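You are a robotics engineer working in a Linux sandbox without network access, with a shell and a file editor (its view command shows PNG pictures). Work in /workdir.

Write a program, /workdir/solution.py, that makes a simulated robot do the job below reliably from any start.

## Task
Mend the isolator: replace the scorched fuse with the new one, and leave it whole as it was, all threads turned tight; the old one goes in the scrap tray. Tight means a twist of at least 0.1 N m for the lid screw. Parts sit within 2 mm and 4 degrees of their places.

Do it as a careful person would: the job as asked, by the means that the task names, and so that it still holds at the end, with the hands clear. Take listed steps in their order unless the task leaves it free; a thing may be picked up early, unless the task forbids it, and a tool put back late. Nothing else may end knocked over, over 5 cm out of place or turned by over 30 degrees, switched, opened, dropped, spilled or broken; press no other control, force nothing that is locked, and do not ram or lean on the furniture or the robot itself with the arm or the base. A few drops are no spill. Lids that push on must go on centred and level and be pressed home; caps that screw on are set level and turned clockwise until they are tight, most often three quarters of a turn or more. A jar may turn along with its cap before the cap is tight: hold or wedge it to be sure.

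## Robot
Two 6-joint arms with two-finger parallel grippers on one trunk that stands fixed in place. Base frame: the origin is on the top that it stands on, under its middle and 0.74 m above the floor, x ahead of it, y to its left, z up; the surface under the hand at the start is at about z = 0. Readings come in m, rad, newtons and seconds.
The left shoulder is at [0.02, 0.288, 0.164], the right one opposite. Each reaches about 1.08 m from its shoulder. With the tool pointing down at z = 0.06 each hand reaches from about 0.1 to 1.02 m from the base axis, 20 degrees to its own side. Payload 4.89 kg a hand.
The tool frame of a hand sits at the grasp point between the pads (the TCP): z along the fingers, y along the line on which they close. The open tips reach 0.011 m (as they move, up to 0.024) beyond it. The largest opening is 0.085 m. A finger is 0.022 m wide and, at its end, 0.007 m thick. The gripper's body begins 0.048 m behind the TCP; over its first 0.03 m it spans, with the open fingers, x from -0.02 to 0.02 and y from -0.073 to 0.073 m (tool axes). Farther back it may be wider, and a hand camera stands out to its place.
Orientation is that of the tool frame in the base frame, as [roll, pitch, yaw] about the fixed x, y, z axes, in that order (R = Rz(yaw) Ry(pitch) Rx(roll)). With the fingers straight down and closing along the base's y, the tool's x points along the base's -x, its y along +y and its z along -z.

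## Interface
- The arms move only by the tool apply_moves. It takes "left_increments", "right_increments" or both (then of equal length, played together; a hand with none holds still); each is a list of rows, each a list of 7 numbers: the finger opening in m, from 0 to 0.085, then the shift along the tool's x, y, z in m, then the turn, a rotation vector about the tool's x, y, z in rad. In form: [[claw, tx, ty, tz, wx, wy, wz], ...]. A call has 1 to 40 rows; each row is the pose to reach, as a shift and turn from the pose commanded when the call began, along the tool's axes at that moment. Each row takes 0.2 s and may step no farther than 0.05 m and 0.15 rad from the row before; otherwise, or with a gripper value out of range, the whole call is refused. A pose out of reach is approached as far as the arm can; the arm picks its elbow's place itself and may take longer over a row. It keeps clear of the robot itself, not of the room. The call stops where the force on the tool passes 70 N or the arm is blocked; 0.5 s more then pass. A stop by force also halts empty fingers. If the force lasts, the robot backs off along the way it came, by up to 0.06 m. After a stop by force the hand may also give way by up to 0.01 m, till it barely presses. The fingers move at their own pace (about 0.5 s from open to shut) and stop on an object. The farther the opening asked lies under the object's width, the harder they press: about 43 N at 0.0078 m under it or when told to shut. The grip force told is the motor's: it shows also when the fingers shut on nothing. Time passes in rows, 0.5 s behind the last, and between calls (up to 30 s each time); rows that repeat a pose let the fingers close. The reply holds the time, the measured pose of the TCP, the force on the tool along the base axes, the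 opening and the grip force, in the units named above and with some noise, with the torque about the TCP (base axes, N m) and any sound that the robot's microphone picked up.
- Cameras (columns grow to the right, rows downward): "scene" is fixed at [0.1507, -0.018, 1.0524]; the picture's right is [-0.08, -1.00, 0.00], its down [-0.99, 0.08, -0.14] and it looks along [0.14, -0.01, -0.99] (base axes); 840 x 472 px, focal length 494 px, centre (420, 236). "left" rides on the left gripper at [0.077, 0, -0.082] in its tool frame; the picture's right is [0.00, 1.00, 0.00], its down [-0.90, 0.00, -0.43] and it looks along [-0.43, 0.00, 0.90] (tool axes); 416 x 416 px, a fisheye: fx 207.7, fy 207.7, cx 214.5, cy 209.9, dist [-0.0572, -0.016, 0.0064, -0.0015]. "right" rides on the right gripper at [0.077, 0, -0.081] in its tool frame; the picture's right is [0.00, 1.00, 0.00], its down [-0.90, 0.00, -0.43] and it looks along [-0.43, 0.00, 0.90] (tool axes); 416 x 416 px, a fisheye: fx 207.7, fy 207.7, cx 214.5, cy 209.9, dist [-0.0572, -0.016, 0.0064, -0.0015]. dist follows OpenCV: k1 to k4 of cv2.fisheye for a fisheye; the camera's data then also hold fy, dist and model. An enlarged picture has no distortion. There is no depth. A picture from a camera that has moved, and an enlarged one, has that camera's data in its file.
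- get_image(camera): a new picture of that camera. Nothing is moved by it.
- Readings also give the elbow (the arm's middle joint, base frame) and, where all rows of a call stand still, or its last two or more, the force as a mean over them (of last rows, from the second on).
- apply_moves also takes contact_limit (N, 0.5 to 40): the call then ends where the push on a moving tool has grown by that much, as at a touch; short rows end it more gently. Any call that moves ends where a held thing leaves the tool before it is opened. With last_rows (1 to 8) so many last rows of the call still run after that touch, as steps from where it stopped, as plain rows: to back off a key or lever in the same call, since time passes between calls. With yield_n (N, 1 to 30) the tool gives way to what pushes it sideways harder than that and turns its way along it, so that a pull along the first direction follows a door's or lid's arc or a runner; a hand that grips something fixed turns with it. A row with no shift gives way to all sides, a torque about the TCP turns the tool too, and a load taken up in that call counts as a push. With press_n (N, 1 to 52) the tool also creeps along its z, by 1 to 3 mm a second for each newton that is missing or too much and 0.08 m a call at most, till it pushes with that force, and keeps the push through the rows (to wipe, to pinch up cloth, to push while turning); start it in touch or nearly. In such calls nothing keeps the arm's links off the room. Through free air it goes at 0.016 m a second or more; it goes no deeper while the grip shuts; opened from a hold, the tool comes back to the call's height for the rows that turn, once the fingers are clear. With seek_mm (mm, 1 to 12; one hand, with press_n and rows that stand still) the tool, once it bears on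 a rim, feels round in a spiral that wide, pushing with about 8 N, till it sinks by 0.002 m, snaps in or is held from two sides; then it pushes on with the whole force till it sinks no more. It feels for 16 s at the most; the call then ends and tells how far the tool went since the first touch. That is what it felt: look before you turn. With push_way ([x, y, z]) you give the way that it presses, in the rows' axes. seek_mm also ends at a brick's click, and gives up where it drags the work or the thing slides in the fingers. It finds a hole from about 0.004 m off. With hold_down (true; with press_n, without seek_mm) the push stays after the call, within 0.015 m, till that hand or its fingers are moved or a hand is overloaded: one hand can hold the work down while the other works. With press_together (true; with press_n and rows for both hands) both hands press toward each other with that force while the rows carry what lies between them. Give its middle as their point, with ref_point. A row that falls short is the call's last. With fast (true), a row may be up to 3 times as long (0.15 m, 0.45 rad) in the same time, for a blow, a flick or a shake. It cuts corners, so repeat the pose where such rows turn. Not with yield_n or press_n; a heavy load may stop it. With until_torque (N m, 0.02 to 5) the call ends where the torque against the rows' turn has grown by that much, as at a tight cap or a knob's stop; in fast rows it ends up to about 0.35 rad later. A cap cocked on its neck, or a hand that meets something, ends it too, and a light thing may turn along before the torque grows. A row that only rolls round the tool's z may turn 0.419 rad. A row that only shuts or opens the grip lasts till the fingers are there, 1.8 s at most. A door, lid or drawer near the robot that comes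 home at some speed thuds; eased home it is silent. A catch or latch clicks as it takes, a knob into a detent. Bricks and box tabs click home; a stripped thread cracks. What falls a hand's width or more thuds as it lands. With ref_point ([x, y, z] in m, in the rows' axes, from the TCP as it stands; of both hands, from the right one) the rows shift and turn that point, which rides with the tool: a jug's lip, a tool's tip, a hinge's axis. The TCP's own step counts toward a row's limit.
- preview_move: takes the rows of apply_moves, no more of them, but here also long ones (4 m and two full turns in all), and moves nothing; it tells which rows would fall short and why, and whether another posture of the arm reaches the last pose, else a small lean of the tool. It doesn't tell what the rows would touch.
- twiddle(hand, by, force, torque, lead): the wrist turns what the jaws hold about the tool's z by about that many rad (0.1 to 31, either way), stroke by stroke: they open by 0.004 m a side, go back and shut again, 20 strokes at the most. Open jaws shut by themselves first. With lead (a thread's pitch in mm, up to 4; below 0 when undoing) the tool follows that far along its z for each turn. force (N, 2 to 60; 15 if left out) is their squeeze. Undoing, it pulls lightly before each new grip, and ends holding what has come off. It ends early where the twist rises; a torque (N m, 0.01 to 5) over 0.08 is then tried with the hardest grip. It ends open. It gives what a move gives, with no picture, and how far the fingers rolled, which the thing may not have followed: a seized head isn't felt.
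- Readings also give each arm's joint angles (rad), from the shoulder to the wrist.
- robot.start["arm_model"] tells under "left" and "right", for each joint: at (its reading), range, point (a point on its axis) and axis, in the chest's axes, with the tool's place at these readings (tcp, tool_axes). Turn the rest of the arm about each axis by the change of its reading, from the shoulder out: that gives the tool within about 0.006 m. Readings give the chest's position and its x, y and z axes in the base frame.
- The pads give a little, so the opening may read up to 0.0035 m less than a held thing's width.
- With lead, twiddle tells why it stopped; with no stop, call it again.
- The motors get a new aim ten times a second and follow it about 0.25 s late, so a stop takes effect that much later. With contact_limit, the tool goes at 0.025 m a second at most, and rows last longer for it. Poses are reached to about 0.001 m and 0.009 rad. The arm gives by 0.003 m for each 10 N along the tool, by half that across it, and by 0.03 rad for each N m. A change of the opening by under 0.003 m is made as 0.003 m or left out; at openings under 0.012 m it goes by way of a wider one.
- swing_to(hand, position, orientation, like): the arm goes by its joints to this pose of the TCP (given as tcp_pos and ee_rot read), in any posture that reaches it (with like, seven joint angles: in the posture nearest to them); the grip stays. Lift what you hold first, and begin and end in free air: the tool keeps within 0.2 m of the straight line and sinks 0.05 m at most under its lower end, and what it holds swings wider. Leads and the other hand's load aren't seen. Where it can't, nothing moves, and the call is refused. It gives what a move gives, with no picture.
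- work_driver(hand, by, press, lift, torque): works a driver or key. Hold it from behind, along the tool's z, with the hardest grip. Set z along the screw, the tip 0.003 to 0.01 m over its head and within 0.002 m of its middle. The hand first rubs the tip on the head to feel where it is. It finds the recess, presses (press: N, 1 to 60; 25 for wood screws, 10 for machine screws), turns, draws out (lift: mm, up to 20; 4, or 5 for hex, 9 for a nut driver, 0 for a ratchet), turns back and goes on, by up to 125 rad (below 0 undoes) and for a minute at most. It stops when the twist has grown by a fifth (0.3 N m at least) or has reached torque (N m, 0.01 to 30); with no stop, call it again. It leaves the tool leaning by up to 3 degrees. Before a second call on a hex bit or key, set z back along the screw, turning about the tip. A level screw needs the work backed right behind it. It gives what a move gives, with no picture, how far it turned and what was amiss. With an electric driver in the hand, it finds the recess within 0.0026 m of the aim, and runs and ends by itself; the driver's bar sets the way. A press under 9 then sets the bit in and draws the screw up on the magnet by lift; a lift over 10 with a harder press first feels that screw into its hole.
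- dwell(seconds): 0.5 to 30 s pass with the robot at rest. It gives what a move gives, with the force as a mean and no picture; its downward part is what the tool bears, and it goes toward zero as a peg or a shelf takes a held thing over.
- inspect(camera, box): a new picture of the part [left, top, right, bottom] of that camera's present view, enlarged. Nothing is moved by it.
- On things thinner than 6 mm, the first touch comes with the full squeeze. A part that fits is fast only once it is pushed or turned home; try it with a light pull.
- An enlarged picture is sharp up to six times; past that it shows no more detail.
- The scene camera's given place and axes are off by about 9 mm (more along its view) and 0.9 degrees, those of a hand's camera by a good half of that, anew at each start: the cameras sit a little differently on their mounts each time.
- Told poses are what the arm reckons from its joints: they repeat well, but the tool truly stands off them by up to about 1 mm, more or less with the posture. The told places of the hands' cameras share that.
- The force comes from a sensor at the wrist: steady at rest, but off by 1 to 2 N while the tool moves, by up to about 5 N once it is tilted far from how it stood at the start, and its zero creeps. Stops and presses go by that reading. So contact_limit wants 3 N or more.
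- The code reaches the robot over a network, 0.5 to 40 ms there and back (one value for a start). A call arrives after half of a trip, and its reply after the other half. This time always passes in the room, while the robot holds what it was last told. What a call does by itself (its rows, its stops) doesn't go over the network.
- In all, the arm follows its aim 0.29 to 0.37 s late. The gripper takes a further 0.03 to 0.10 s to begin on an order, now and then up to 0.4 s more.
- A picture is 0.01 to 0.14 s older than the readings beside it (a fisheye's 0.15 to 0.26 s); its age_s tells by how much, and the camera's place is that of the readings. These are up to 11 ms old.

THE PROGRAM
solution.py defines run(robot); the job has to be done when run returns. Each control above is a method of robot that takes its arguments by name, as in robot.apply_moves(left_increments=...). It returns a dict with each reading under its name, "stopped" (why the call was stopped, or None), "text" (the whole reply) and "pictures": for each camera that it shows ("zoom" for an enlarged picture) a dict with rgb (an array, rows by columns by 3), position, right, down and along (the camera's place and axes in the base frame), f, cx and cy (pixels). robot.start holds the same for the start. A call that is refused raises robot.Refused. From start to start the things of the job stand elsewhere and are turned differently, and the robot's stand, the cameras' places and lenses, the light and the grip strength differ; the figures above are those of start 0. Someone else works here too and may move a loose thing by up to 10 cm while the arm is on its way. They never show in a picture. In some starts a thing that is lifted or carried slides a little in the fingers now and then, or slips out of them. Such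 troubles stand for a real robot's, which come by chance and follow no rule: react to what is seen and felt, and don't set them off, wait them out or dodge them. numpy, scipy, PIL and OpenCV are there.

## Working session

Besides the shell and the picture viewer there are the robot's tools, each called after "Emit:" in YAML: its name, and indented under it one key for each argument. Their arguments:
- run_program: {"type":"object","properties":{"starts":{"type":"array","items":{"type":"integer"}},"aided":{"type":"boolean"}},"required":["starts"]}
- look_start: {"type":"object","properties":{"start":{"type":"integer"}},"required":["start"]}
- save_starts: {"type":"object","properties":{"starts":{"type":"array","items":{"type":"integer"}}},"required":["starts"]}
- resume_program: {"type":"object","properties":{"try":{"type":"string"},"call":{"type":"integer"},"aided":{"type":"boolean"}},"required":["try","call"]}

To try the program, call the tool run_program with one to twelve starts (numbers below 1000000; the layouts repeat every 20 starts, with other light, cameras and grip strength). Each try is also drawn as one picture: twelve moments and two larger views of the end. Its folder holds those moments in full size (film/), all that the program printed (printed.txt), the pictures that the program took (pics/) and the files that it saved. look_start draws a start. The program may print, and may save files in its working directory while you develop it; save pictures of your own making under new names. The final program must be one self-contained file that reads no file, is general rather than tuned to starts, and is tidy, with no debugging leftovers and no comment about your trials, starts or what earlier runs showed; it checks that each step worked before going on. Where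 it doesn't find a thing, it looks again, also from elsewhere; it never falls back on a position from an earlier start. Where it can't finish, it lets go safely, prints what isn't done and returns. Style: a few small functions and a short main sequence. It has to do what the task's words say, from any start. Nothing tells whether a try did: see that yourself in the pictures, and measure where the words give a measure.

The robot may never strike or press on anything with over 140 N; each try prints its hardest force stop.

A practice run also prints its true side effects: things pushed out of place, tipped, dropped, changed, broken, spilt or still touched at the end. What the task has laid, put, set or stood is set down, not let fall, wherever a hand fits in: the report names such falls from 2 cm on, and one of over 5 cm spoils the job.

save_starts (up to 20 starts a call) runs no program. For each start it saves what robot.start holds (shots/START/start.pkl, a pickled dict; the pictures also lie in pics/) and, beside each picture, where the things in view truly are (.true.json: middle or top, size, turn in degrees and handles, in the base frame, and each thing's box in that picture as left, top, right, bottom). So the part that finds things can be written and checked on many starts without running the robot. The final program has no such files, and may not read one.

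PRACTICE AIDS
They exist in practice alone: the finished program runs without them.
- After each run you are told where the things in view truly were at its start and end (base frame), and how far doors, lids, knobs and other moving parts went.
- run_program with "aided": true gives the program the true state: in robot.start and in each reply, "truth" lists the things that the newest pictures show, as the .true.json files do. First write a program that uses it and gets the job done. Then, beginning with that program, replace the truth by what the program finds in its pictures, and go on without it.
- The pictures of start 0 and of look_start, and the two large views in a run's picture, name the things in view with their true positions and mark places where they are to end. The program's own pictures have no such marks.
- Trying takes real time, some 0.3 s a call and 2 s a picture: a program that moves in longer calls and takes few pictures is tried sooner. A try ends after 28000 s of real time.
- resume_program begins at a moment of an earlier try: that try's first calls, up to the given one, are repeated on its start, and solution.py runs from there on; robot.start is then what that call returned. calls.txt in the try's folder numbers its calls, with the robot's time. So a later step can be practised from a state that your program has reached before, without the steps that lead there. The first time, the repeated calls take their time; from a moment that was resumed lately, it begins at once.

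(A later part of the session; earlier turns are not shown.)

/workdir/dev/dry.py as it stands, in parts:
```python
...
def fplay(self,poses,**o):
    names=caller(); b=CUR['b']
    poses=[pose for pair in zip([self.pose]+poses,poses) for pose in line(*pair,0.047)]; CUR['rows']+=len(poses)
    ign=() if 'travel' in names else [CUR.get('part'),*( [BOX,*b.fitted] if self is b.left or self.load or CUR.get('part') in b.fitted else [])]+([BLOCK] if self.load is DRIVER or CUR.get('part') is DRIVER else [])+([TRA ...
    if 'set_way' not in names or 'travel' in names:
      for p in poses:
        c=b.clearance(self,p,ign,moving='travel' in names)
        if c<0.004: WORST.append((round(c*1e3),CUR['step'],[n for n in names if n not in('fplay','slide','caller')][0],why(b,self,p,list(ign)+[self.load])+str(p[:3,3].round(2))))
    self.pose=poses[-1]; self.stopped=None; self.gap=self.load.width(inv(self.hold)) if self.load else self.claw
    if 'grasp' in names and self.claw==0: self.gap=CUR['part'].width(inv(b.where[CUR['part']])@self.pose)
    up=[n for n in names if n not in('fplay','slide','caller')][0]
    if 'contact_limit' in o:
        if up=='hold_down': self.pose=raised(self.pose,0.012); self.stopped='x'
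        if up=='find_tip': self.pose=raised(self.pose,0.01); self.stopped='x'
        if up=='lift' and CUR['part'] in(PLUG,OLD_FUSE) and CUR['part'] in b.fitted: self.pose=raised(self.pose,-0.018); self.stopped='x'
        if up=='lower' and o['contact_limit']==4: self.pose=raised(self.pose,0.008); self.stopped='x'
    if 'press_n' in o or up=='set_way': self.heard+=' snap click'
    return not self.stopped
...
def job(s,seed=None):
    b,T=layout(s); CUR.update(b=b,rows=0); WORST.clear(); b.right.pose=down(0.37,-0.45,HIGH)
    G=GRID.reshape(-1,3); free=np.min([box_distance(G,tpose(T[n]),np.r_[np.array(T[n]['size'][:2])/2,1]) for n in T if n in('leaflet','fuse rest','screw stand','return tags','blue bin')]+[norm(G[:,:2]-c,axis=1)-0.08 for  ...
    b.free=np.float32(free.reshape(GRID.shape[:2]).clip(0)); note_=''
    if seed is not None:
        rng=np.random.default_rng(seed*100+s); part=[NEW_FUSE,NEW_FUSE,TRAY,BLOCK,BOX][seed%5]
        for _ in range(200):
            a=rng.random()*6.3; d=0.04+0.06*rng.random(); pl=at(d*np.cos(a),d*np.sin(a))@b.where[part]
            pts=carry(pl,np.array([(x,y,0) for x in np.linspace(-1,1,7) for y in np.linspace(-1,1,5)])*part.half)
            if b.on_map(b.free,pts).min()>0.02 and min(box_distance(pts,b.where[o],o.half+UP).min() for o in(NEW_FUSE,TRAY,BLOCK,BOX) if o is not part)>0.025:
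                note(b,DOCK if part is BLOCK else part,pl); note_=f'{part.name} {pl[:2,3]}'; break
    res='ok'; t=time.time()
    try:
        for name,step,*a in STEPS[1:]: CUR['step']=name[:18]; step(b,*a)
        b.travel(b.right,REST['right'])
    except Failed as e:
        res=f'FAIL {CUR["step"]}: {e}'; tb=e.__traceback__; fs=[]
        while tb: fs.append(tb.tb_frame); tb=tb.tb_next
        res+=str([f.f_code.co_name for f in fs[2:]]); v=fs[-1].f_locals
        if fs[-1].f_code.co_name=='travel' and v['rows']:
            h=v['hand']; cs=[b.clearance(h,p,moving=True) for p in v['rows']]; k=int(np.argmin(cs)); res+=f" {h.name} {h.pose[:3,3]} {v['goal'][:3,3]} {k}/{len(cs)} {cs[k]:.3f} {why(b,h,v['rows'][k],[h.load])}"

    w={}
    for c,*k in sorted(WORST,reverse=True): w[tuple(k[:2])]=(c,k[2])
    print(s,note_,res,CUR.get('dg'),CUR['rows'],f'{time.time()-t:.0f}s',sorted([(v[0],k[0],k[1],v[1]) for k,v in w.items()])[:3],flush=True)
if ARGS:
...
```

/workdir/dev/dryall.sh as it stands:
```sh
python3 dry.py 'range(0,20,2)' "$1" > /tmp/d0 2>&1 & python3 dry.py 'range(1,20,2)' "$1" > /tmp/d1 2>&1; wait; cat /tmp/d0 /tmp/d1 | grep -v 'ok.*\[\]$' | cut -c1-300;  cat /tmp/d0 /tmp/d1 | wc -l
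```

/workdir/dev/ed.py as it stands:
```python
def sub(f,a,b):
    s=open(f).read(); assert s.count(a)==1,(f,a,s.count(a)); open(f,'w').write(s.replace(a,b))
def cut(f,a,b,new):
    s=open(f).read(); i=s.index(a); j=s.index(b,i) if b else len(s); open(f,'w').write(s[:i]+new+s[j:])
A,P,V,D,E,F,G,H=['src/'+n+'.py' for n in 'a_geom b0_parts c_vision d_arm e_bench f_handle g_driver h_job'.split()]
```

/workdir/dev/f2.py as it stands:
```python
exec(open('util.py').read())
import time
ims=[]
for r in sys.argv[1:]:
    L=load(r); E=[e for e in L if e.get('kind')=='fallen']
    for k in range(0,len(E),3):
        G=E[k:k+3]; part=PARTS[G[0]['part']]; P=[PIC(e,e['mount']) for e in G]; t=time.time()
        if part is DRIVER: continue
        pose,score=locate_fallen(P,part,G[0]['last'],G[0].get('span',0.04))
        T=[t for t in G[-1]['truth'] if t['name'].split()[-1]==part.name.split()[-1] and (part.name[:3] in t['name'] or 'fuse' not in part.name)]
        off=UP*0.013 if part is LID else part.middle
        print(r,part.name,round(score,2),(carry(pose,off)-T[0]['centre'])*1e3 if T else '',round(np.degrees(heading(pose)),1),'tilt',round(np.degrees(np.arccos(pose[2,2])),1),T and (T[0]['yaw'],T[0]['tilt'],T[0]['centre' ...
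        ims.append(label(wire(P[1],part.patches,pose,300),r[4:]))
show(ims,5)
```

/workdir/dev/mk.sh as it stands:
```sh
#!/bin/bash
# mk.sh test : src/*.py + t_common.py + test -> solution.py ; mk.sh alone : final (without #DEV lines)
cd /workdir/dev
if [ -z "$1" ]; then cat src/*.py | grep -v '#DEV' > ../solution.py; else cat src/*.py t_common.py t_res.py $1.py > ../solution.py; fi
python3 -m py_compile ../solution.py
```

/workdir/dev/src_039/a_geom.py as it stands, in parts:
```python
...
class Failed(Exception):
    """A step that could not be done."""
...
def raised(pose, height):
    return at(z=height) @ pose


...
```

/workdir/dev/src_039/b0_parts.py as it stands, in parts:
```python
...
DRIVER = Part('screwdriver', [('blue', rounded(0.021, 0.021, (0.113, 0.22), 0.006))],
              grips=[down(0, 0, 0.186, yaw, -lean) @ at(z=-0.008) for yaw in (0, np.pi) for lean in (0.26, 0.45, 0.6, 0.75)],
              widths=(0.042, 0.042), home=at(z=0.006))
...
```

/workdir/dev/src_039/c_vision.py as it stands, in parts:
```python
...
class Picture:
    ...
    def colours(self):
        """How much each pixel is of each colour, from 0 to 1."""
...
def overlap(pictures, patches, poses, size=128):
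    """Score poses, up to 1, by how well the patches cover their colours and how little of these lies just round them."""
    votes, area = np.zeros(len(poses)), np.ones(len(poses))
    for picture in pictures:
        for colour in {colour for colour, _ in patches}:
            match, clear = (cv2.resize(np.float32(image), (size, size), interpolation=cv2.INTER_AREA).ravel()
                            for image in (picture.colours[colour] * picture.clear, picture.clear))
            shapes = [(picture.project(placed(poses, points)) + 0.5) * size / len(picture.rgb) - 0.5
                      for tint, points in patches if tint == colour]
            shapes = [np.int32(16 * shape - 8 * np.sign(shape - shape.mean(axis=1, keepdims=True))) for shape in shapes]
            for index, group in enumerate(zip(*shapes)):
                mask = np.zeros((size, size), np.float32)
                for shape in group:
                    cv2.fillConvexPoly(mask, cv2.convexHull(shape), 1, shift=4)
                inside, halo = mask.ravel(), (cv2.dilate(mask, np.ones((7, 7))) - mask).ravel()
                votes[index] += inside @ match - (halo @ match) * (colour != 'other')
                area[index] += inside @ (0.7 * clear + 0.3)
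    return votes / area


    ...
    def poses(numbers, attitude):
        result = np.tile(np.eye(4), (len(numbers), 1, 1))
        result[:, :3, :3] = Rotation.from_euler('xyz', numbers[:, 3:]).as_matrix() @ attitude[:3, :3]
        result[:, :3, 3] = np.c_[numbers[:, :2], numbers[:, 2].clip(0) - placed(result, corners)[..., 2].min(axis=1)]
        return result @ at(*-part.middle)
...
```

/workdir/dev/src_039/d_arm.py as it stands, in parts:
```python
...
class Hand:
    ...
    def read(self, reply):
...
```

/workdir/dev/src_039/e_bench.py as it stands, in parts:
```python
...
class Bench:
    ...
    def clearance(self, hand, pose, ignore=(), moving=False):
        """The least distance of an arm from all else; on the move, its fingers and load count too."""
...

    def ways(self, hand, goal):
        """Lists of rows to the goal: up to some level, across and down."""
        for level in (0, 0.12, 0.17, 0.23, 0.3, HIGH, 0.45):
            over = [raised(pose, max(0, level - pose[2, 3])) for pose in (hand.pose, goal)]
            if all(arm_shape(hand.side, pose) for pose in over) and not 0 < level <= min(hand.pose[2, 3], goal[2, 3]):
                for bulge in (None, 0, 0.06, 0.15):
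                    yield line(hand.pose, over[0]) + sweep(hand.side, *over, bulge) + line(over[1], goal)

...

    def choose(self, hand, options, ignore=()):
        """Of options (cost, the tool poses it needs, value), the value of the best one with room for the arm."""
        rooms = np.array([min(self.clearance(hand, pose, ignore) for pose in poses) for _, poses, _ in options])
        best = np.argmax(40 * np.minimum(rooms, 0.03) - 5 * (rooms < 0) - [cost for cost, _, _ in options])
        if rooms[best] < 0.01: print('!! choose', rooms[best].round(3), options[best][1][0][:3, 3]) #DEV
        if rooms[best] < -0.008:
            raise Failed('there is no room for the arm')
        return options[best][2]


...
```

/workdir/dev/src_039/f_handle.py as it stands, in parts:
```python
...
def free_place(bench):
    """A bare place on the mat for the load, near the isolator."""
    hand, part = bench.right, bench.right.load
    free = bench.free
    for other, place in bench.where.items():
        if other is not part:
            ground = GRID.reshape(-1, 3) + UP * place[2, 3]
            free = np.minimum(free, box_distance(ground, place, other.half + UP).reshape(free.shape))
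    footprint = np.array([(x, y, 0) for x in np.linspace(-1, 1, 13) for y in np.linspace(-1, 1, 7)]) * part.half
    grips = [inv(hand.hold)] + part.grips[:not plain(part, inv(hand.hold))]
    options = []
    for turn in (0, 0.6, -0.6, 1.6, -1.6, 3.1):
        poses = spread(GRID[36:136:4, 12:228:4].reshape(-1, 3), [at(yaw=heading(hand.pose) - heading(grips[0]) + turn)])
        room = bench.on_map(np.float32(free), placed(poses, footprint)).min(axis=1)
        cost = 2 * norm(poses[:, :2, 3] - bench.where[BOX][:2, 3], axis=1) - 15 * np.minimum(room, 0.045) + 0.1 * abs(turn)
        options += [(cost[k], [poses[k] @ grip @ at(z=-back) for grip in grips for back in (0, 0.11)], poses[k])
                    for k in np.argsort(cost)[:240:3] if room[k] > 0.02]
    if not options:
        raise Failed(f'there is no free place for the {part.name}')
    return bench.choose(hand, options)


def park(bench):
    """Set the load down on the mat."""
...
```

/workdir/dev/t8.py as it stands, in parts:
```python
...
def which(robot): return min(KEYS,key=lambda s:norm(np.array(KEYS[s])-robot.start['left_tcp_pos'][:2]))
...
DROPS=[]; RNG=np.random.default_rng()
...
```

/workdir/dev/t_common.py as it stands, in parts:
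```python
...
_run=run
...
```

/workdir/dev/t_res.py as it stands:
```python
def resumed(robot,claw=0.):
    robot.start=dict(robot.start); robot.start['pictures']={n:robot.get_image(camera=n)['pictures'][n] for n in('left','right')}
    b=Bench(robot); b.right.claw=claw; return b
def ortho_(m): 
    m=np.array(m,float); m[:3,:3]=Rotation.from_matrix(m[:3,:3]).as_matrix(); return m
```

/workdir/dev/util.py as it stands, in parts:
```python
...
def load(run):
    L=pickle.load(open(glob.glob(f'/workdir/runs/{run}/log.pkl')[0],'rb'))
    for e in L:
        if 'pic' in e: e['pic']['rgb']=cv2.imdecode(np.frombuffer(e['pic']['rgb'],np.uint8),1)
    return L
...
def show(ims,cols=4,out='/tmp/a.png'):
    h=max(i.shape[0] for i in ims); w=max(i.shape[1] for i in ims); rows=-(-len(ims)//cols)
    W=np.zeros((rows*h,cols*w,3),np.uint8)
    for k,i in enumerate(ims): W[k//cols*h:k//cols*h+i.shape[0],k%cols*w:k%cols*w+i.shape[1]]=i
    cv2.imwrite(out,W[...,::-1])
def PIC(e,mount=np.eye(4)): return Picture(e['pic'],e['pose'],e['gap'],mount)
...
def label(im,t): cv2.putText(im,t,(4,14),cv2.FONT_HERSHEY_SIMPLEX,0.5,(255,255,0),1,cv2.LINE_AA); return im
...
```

```bash
cd /workdir/dev; PYTHONPATH=. python3 /tmp/e.py && python3 f2.py 037_start12 037_start14 037_start4 037_start11 037_start6 037_start2 037_start18 037_start19 2>&1 | cut -c1-170
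```

```text
037_start12 new fuse 0.85 [-85.6705 -74.2912  22.9345] 11.4 tilt 18.9 (70.0, 25, 0.035) 3.0s
037_start12 new fuse 0.85 [ -4.3029 -20.1503  25.9946] 30.1 tilt 29.8 (70.0, 25, 0.035) 2.9s
037_start12 new fuse 0.85 [59.9165 12.0367 27.274 ] 24.9 tilt 22.9 (70.0, 25, 0.035) 2.8s
037_start12 new fuse 0.82 [-93.5044 140.3083  18.7972] -0.5 tilt 30.5 (70.0, 25, 0.035) 3.0s
037_start12 new fuse 0.85 [-29.3441  90.4503  18.0284] -60.1 tilt 26.6 (70.0, 25, 0.035) 3.0s
037_start12 new fuse 0.85 [   8.2046 -103.8776   23.9079] 125.5 tilt 8.8 (70.0, 25, 0.035) 2.8s
037_start12 new fuse 0.86 [-63.2467 -15.1912  -0.8848] -71.5 tilt 7.1 (70.0, 25, 0.035) 3.0s
037_start12 new fuse 0.86 [61.2456 56.4735  6.556 ] 31.4 tilt 30.8 (70.0, 25, 0.035) 3.0s
037_start12 new fuse 0.85 [ -7.1264 -27.5765  28.7033] -149.4 tilt 24.3 (70.0, 25, 0.035) 2.9s
037_start12 new fuse 0.84 [ 49.7737 -60.2625  18.4822] 0.7 tilt 18.4 (70.0, 25, 0.035) 3.0s
037_start12 new fuse 0.85 [20.2937 28.3217 13.8119] 22.7 tilt 23.1 (70.0, 25, 0.035) 3.0s
037_start12 new fuse 0.85 [-44.4402  59.1815   2.5664] -71.2 tilt 24.7 (70.0, 25, 0.035) 3.0s
037_start12 new fuse 0.86 [   8.2253 -132.1073   10.9643] -65.6 tilt 22.9 (70.0, 25, 0.035) 3.0s
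037_start12 new fuse 0.85 [-48.9734 -45.5764  21.5284] 122.2 tilt 19.5 (70.0, 25, 0.035) 3.0s
037_start12 new fuse 0.85 [15.0886 28.3053 16.7206] -153.0 tilt 23.2 (70.0, 25, 0.035) 3.0s
037_start12 new fuse 0.85 [-45.4835  58.5287   3.8864] -55.8 tilt 18.1 (70.0, 25, 0.035) 3.0s
037_start12 new fuse 0.86 [ 31.2529 -11.0326  13.2527] 28.2 tilt 21.4 (70.0, 25, 0.035) 3.1s
037_start12 new fuse 0.82 [-74.8882 -57.6705  40.3612] -45.4 tilt 12.2 (70.0, 25, 0.035) 2.9s
037_start12 new fuse 0.86 [64.1186  8.1598  9.2134] 27.2 tilt 30.4 (70.0, 25, 0.035) 3.0s
037_start12 new fuse 0.85 [-17.4189 -46.0235  25.0377] 31.0 tilt 27.8 (70.0, 25, 0.035) 3.0s
037_start14 guard 0.82 [-13.6621  -6.9202  28.8238] -60.9 tilt 51.7 (-59.0, 180, 0.007) 4.0s
037_start14 guard 0.95 [-0.1666  1.0726  1.7769] 120.3 tilt 178.1 (-59.0, 180, 0.007) 4.1s
037_start14 guard 0.95 [-0.5978  1.2514  2.6268] 121.1 tilt 176.8 (-59.0, 180, 0.007) 4.1s
037_start14 guard 0.94 [-0.7637  1.1719  1.818 ] 121.0 tilt 177.9 (-59.0, 180, 0.007) 4.1s
037_start14 guard 0.95 [-0.3297  0.9548  3.3534] 120.8 tilt 175.8 (-59.0, 180, 0.007) 4.1s
037_start4 plug 0.86 [-0.0363  0.5914  1.2881] -139.0 tilt 78.1 (-140.0, 77, 0.017) 3.8s
037_start4 plug 0.89 [ 0.555  -0.2596  0.5576] -140.6 tilt 77.9 (-140.0, 77, 0.017) 3.8s
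037_start4 plug 0.88 [ 0.7142 -0.1272  0.686 ] -140.6 tilt 77.8 (-140.0, 77, 0.017) 3.8s
037_start4 plug 0.88 [ 0.7574 -0.1864  0.3509] -140.1 tilt 78.9 (-140.0, 77, 0.017) 3.8s
037_start4 plug 0.88 [ 0.7692 -0.1811  0.2929] -140.3 tilt 77.9 (-140.0, 77, 0.017) 3.8s
037_start11 scorched fuse 0.64 [1.3973 0.1852 3.0665] -60.1 tilt 0.4 (-60.0, 22, 0.027) 1.8s
037_start6 guard 0.9 [-0.2648 -1.0011  0.119 ] -102.5 tilt 1.2 (-103.0, 0, 0.037) 3.6s
037_start2 plug 0.93 [1.446  0.2735 0.1184] -87.8 tilt 0.5 (-88.0, 0, 0.027) 3.8s
037_start18 plug 0.91 [-0.3985 -0.3081  0.6019] -89.4 tilt 1.2 (-89.0, 0, 0.059) 3.8s
037_start19 scorched fuse 0.04  -18.9 tilt 1.3 [] 1.9s
037_start19 scorched fuse 0.63 [1.3597 1.3013 0.0849] -111.4 tilt 4.3 (-110.0, 63, 0.015) 2.0s
037_start19 scorched fuse 0.76 [1.0215 0.0293 1.3343] -110.8 tilt 0.7 (-110.0, 63, 0.015) 1.9s
```

```bash
cd /workdir/dev; cat > f4.py <<'EOF'
exec(open('util.py').read())
L=load(sys.argv[1]); E=[e for e in L if e.get('kind')=='fallen']; ims=[]
k=int(sys.argv[2]) if len(sys.argv)>2 else 0
for c in [None]+sys.argv[3:]:
  for e in E[k:k+3]:
    p=PIC(e,e['mount']); im=p.data['rgb'] if c is None else np.uint8(255*p.colours[c][...,None]*[1,1,1])
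    ims.append(label(cv2.resize(im,(300,300)),str(c)))
show(ims,3)
EOF
python3 f4.py 037_start12 0 white lime
```

```text
(no output)
```

View /tmp/a.png

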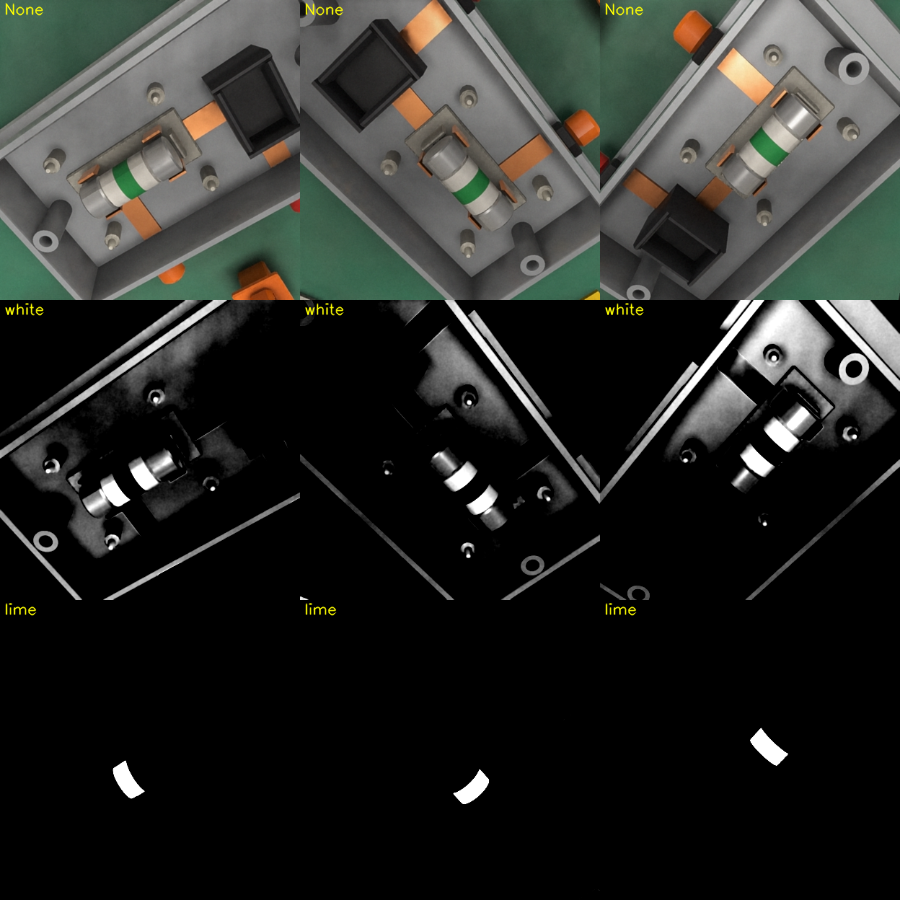

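```bash
cd /workdir/dev; cat > /tmp/e.py <<'EOF'
from ed import *
sub(V,'''    votes, area = np.zeros(len(poses)), np.ones(len(poses))
    for picture in pictures:
        for colour in {colour for colour, _ in patches}:
''','''    colours = sorted({colour for colour, _ in patches})
    votes, area = np.zeros((len(colours), len(poses))), np.full((len(colours), len(poses)), 10.)
    for picture in pictures:
        for row, colour in enumerate(colours):
''')
sub(V,'votes[index] +=','votes[row, index] +=')
sub(V,'area[index] +=','area[row, index] +=')
sub(V,'    return votes / area\n','    return (votes / area).mean(axis=0)\n')
EOF
PYTHONPATH=. python3 /tmp/e.py && python3 f2.py 037_start12 037_start11 037_start19 037_start5 037_start17 037_start1 032_start3 032_start7 2>&1 | cut -c1-170; ls ../runs | head -60 | tr '\n' ' '
```

```text
037_start12 new fuse 0.61 [-0.1352  0.6694  1.8933] 68.5 tilt 13.8 (70.0, 25, 0.035) 3.1s
037_start12 new fuse 0.39 [-50.6191 -44.1212 -12.854 ] 18.8 tilt 25.8 (70.0, 25, 0.035) 3.0s
037_start12 new fuse 0.58 [-0.4142  0.8011  1.5923] 67.3 tilt 12.0 (70.0, 25, 0.035) 3.0s
037_start12 new fuse 0.59 [-0.8063 -0.6156  1.9504] -113.7 tilt 1.4 (70.0, 25, 0.035) 3.1s
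037_start12 new fuse 0.59 [-0.2635 -0.1064  0.528 ] -111.3 tilt 8.0 (70.0, 25, 0.035) 3.2s
037_start12 new fuse 0.34 [-50.5218 -23.2319 -24.0003] -110.2 tilt 0.4 (70.0, 25, 0.035) 3.2s
037_start12 new fuse 0.39 [  8.4571 -64.9394  -9.2294] -60.6 tilt 36.9 (70.0, 25, 0.035) 3.1s
037_start12 new fuse 0.63 [-0.0053  0.4798  1.7723] 70.1 tilt 9.2 (70.0, 25, 0.035) 3.2s
037_start12 new fuse 0.38 [-46.8637 -43.1424 -16.5149] -161.9 tilt 16.5 (70.0, 25, 0.035) 3.2s
037_start12 new fuse 0.39 [ -14.093  -116.5523   -8.6498] -30.0 tilt 38.9 (70.0, 25, 0.035) 3.2s
037_start12 new fuse 0.54 [-0.2363  1.0453  2.0259] 72.4 tilt 10.0 (70.0, 25, 0.035) 3.1s
037_start12 new fuse 0.4 [-31.4412   1.665   -8.0507] 109.3 tilt 41.9 (70.0, 25, 0.035) 3.1s
037_start12 new fuse 0.54 [-0.1188  0.6193  1.9891] -108.5 tilt 8.6 (70.0, 25, 0.035) 3.2s
037_start12 new fuse 0.42 [ 10.6049 -75.6699 -11.8213] -113.3 tilt 29.0 (70.0, 25, 0.035) 3.2s
037_start12 new fuse 0.54 [-0.0759  0.3636  2.2222] -107.7 tilt 8.0 (70.0, 25, 0.035) 3.1s
037_start12 new fuse 0.55 [-0.2363 -0.2211  0.3938] 69.6 tilt 1.9 (70.0, 25, 0.035) 3.2s
037_start12 new fuse 0.37 [-44.8553 -42.8284 -12.105 ] -164.3 tilt 27.9 (70.0, 25, 0.035) 3.2s
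037_start12 new fuse 0.43 [-65.9517 -93.0613  -8.3908] -166.5 tilt 40.0 (70.0, 25, 0.035) 3.2s
037_start12 new fuse 0.55 [-0.1464  0.7402  2.1306] 70.0 tilt 9.1 (70.0, 25, 0.035) 3.2s
037_start12 new fuse 0.41 [-47.4073 -43.5941 -16.6871] 22.7 tilt 16.2 (70.0, 25, 0.035) 3.3s
037_start11 scorched fuse 0.61 [1.4295 0.2436 2.7406] -59.5 tilt 1.5 (-60.0, 22, 0.027) 2.3s
037_start19 scorched fuse 0.1  146.3 tilt 4.8 [] 2.3s
037_start19 scorched fuse 0.07 [  61.9384 -261.0725    7.0753] 141.3 tilt 25.9 (-110.0, 63, 0.015) 2.2s
037_start19 scorched fuse 0.69 [0.9567 0.449  1.8979] -110.9 tilt 5.2 (-110.0, 63, 0.015) 2.2s
037_start5 lid 0.74 [-0.1961 -0.4046  0.5798] -56.1 tilt 1.1 (-56.0, 0, 0.059) 2.7s
037_start5 lid 0.76 [-0.2279 -0.3542  0.8603] -55.9 tilt 0.8 (-56.0, 0, 0.059) 2.7s
037_start5 lid 0.75 [-0.0915 -0.7639  0.5805] -55.4 tilt 1.1 (-56.0, 0, 0.059) 2.7s
037_start5 lid 0.76 [-0.4638 -0.6154  1.1759] -55.9 tilt 0.7 (-56.0, 0, 0.059) 2.6s
037_start17 lid 0.74 [0.829  0.5269 0.7001] -100.7 tilt 1.5 (-102.0, 0, 0.059) 2.7s
037_start17 lid 0.76 [0.2349 0.1279 1.5973] -101.5 tilt 0.7 (-102.0, 0, 0.059) 2.7s
037_start17 lid 0.76 [ 0.5184  0.3865 -0.2983] -101.2 tilt 1.0 (-101.0, 0, 0.059) 2.7s
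037_start17 lid 0.77 [ 0.3716 -0.5311  1.4898] -101.2 tilt 0.7 (-102.0, 0, 0.059) 2.6s
037_start1 plug 0.91 [-0.0238  0.1415  0.1802] -147.2 tilt 2.3 (-149.0, 0, 0.059) 4.4s
032_start3 lid 0.69 [ 0.0965 -0.3587  1.7656] -80.4 tilt 0.8 (-80.0, 0, 0.013) 2.7s
032_start7 scorched fuse 0.6 [-0.099  -0.5486  1.9078] -20.9 tilt 6.5 (-19.0, 0, 0.028) 2.3s
002_start9 003_start0 004_start0 005_start0 006_start0 007_start0 008_start0 009_start0 010_start0 011_start0 012_start0 013_start0 014_start0 015_start0 016_start0 017_start16 018_start0 018_start1 018_start12 018_start14 018_start16 018_start19 018_start6 018_start7 019_start0 020_start1 020_start12 020_start14 020_start16 020_start19 020_start6 020_start7 021_start0 022_start0 023_start0 024_start0 025_start0 026_start0 027_start0 028_start1 028_start2 028_start3 028_start4 028_start5 028_start6 029_start4 030_start1 030_start2 030_start3 030_start4 030_start5 030_start6 030_start7 030_start8 031_start10 031_start11 031_start12 031_start13 031_start14 031_start15 
```

```bash
cd /workdir/dev; cat > /tmp/e.py <<'EOF'
from ed import *
sub(V,'    return (votes / area).mean(axis=0)\n','    return np.prod(0.02 + (votes / area).clip(0), axis=0) ** (1 / len(colours))\n')
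EOF
PYTHONPATH=. python3 /tmp/e.py && python3 f2.py 037_start12 037_start11 037_start19 037_start5 037_start14 032_start7 2>&1 | cut -c1-100 | awk '{print $2,$3,$4,$5,$6,$7,$8,$9,$10,$11}' > /tmp/o1 & 
cd /workdir/dev; python3 - <<'EOF'
import re
s=open('dry.py').read()
s=s.replace("up=[n for n in names if n not in('fplay','slide','caller')][0]","up=[n for n in names if n not in('fplay','slide','caller','touch')][0]")
s=s.replace("[n for n in names if n not in('fplay','slide','caller')][0],why","[n for n in names if n not in('fplay','slide','caller','touch')][0],why")
s=s.replace("if fs[-1].f_code.co_name=='travel' and v['rows']:\n            h=v['hand']; cs","if fs[-1].f_code.co_name=='travel' and v['way'].rows:\n            v=dict(v,rows=v['way'].rows); h=v['hand']; cs")
s=s.replace("    self.pose=poses[-1]; self.stopped=None;","    if self.load and self.load is not DRIVER: CUR['hi'][self.load.name[:4]]=max(CUR['hi'].get(self.load.name[:4],0),*[int(100*(p@self.hold)[2,3]) for p in poses]); CUR['far'][self.load.name[:4]]=CUR['far'].get(self.load.name[:4],0)+len(poses)*('travel' in names)\n    self.pose=poses[-1]; self.stopped=None;")
s=s.replace("CUR.update(b=b,rows=0)","CUR.update(b=b,rows=0,hi={},far={})")
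s=s.replace("print(s,note_,res,CUR.get('dg'),CUR['rows']","print(s,note_,res,list(CUR['hi'].values()),list(CUR['far'].values()),CUR['rows']")
open('dry.py','w').write(s)
EOF
wait; cat /tmp/o1; bash dryall.sh '[None]' >/dev/null; cat /tmp/d0 /tmp/d1 | grep -v '^!!' | cut -c1-220
```

```text
new fuse 0.62 [-0.0395 1.3834 1.1671] 72.5 tilt 13.1 (70.0,
new fuse 0.15 [-50.6951 -44.1662 -13.3684] 19.8 tilt 24.4 (70.0,
new fuse 0.58 [-0.252 0.6069 1.102 ] -111.0 tilt 8.6
new fuse 0.6 [-0.5541 -0.8298 1.3839] 68.1 tilt 2.0 (70.0,
new fuse 0.59 [-0.4251 -0.0976 -0.1967] 69.9 tilt 8.7 (70.0,
new fuse 0.54 [-0.2483 0.1365 2.0594] -110.3 tilt 3.3 (70.0,
new fuse 0.15 [ 9.5619 -87.4639 -14.2479] -107.5 tilt 22.1
new fuse 0.63 [0.052 0.6107 1.5133] 69.8 tilt 9.8 (70.0,
new fuse 0.14 [-55.671 -44.1103 -17.1814] 65.7 tilt 15.0 (70.0,
new fuse 0.15 [ -24.7867 -143.8407 -15.5794] -21.7 tilt 19.4
new fuse 0.54 [0.0793 0.5384 1.8897] 70.1 tilt 7.9 (70.0,
new fuse 0.53 [-0.3925 -0.1439 0.349 ] 68.5 tilt 1.8
new fuse 0.55 [-0.4414 0.8851 2.0696] -107.1 tilt 10.7 (70.0,
new fuse 0.15 [ 10.4856 -76.4426 -11.9632] -110.6 tilt 28.2
new fuse 0.55 [-0.2388 1.0583 2.0522] -111.3 tilt 10.5 (70.0,
new fuse 0.53 [-0.1462 -0.3031 0.4698] 69.9 tilt 2.2 (70.0,
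new fuse 0.52 [-0.3461 0.1595 1.3821] 70.1 tilt 4.7 (70.0,
new fuse 0.14 [ 10.8637 -78.5221 -11.5186] 72.9 tilt 29.5
new fuse 0.54 [-0.0511 0.3155 0.7611] 71.4 tilt 7.5 (70.0,
new fuse 0.15 [-46.2844 -43.2575 -17.6242] 20.9 tilt 14.4 (70.0,
scorched fuse 0.63 [1.2649 0.0981 3.6314] -59.2 tilt 3.0 (-60.0,
scorched fuse 0.04 -43.7 tilt 3.0 [] 2.1s  
scorched fuse 0.04 [ 47.9988 -91.6625 -2.9426] -153.8 tilt 2.6
scorched fuse 0.71 [0.8906 0.461 1.0756] -110.7 tilt 4.9 (-110.0,
lid 0.76 [-0.1318 -0.5718 1.1528] -56.1 tilt 1.1 (-56.0, 0,
lid 0.78 [-0.1229 -0.448 0.3714] -55.9 tilt 0.8 (-56.0, 0,
lid 0.77 [ 0.0876 -0.7 0.7105] -55.3 tilt 1.8 (-56.0,
lid 0.78 [-0.5041 -0.2666 0.8797] -55.8 tilt 0.2 (-56.0, 0,
guard 0.84 [-13.6621 -6.8969 28.7269] -61.1 tilt 52.0 (-59.0, 180,
guard 0.97 [-0.5102 1.282 1.8637] 120.3 tilt 178.1 (-59.0, 180,
guard 0.96 [-0.4782 1.3762 1.8115] 121.3 tilt 178.3 (-59.0, 180,
guard 0.96 [-0.529 0.9345 0.9975] 121.1 tilt 178.7 (-59.0, 180,
guard 0.97 [-0.2776 1.0181 2.9513] 120.8 tilt 176.4 (-59.0, 180,
scorched fuse 0.62 [-0.3773 -0.0158 0.9742] -19.5 tilt 4.0 (-19.0,
0  ok [11, 11, 9, 13, 9] [17, 24, 19, 16, 12] 1616 4s []
2  ok [11, 33, 9, 13, 9] [19, 59, 30, 16, 9] 1707 5s []
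4  ok [11, 11, 9, 13, 9] [17, 30, 21, 16, 20] 1723 5s []
6  ok [11, 11, 20, 13, 9] [17, 24, 49, 15, 11] 1683 5s []
8  ok [11, 11, 9, 13, 9] [20, 24, 19, 17, 10] 1687 5s []
10  ok [11, 11, 9, 13, 9] [15, 32, 21, 15, 13] 1704 5s []
12  ok [11, 11, 9, 13, 9] [17, 20, 19, 15, 10] 1638 5s []
14  ok [11, 33, 9, 13, 9] [17, 55, 19, 14, 9] 1668 5s []
16  ok [11, 19, 9, 13, 9] [15, 40, 17, 15, 26] 1783 6s []
18  ok [11, 13, 9, 13, 9] [17, 33, 19, 16, 13] 1652 5s []
1  ok [11, 11, 9, 13, 9] [19, 30, 19, 17, 12] 1695 4s []
3  ok [11, 11, 9, 13, 9] [15, 16, 19, 15, 27] 1754 5s []
5  ok [11, 13, 9, 13, 9] [17, 31, 19, 14, 11] 1665 4s []
7  ok [11, 26, 9, 13, 9] [15, 49, 19, 18, 28] 1766 6s []
9  ok [11, 11, 9, 13, 9] [17, 16, 17, 15, 20] 1657 5s []
11  ok [11, 11, 9, 13, 9] [17, 26, 23, 15, 43] 1818 6s []
13  ok [11, 11, 9, 13, 9] [17, 22, 26, 15, 17] 1629 5s []
15  ok [11, 13, 9, 13, 9] [15, 31, 21, 15, 53] 1770 6s []
17  ok [11, 11, 9, 13, 9] [15, 28, 25, 19, 25] 1777 6s []
19  ok [11, 13, 9, 13, 34] [15, 31, 25, 15, 64] 1851 8s []
```

```bash
cd /workdir/dev; cat > /tmp/e.py <<'EOF'
from ed import *
cut(E,'    def choose(self, hand','def ways(','''    def ranked(self, hand, options, ignore=()):
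        """Of options (cost, the tool poses it needs, value), the values of those with room for the arm, best first."""
        rooms = np.array([min(self.clearance(hand, pose, ignore) for pose in poses) for _, poses, _ in options])
        order = np.argsort([cost for cost, _, _ in options] + 5. * (rooms < 0) - 40 * np.minimum(rooms, 0.03), kind='stable')
        if len(order) and rooms[order[0]] < 0.01: print('!! choose', rooms[order[0]].round(3), options[order[0]][1][0][:3, 3]) #DEV
        if not np.any(rooms > -0.008):
            raise Failed('there is no room for the arm')
        return [options[k][2] for k in order if rooms[k] > -0.008]

    def choose(self, hand, options, ignore=()):
        return self.ranked(hand, options, ignore)[0]


''')
sub(F,'''    return bench.choose(hand, options)


def park''','''    places = bench.ranked(hand, options)[:40]
    for place in places:
        way = bench.best_way(hand, hand.pose, raised(place, 0.06) @ grip)
        if way.room > 0.005 and max(row[2, 3] for row in way.rows) < 0.18:
            return place
    return places[0]


def park''')
sub(F,'"""A bare place on the mat for the load, near the isolator, from where it can be taken again."""','"""A bare place on the mat for the load: near the isolator, reached by a low way, and fit to take it from again."""')
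EOF
PYTHONPATH=. python3 /tmp/e.py; bash dryall.sh '[None]' >/dev/null; cat /tmp/d0 /tmp/d1 | grep -v '^!!' | cut -c1-220;  cat /tmp/d0 /tmp/d1 | grep -c '^!!'
```

```text
0  ok [11, 11, 9, 13, 9] [17, 24, 19, 16, 12] 1616 5s []
2  ok [11, 13, 9, 13, 9] [19, 39, 19, 16, 9] 1672 8s []
4  ok [11, 11, 9, 13, 9] [17, 30, 21, 16, 20] 1723 5s []
6  ok [11, 11, 9, 13, 9] [17, 24, 32, 15, 11] 1661 5s []
8  ok [11, 11, 9, 13, 9] [20, 24, 19, 17, 10] 1687 4s []
10  ok [11, 11, 9, 13, 9] [15, 32, 21, 15, 13] 1704 5s []
12  ok [11, 11, 9, 13, 9] [17, 20, 19, 15, 10] 1638 4s []
14  ok [11, 13, 20, 13, 9] [17, 35, 44, 14, 9] 1717 14s []
16  ok [11, 13, 9, 13, 9] [15, 33, 17, 15, 30] 1763 8s []
18  ok [11, 13, 9, 13, 9] [17, 33, 19, 16, 13] 1652 5s []
1  ok [11, 11, 9, 13, 9] [19, 30, 19, 17, 12] 1695 5s []
3  ok [11, 11, 9, 13, 9] [15, 16, 19, 15, 27] 1754 6s []
5  ok [11, 13, 9, 13, 9] [17, 31, 19, 14, 11] 1665 4s []
7  ok [11, 11, 9, 13, 9] [15, 32, 19, 18, 28] 1781 6s []
9  ok [11, 11, 9, 13, 9] [17, 16, 17, 15, 20] 1657 5s []
11  ok [11, 11, 9, 13, 9] [17, 26, 23, 15, 43] 1818 6s []
13  ok [11, 11, 9, 13, 9] [17, 22, 26, 15, 17] 1629 4s []
15  ok [11, 13, 9, 13, 9] [15, 31, 21, 15, 53] 1770 5s []
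17  ok [11, 11, 9, 13, 9] [15, 28, 25, 19, 25] 1777 6s []
19  ok [11, 13, 9, 13, 9] [15, 31, 25, 15, 35] 1817 7s []
0
```

```bash
cd /workdir/dev; cat t_drop.py > t8.py; cat >> t8.py <<'EOF'

PLAN={4:[('pull','plug','carry',2)],5:[('undo','lid','lift',0.09)],12:[('new fuse','new fuse','lower',0.065)],14:[('guard off','guard','carry',4)],17:[('lid back','lid','lower',0.085)],
 19:[('scrap','scorched fuse','carry',5)],7:[('plug home','plug','carry',2)],8:[('new fuse','new fuse','carry',2)],9:[('guard back','guard','carry',3)]}
def main(robot):
    DROPS.extend(PLAN.get(which(robot),[])); _run(robot); print("== end",SPY.n,round(SPY.t))
EOF
./mk.sh t8
```

```text
(no output)
```

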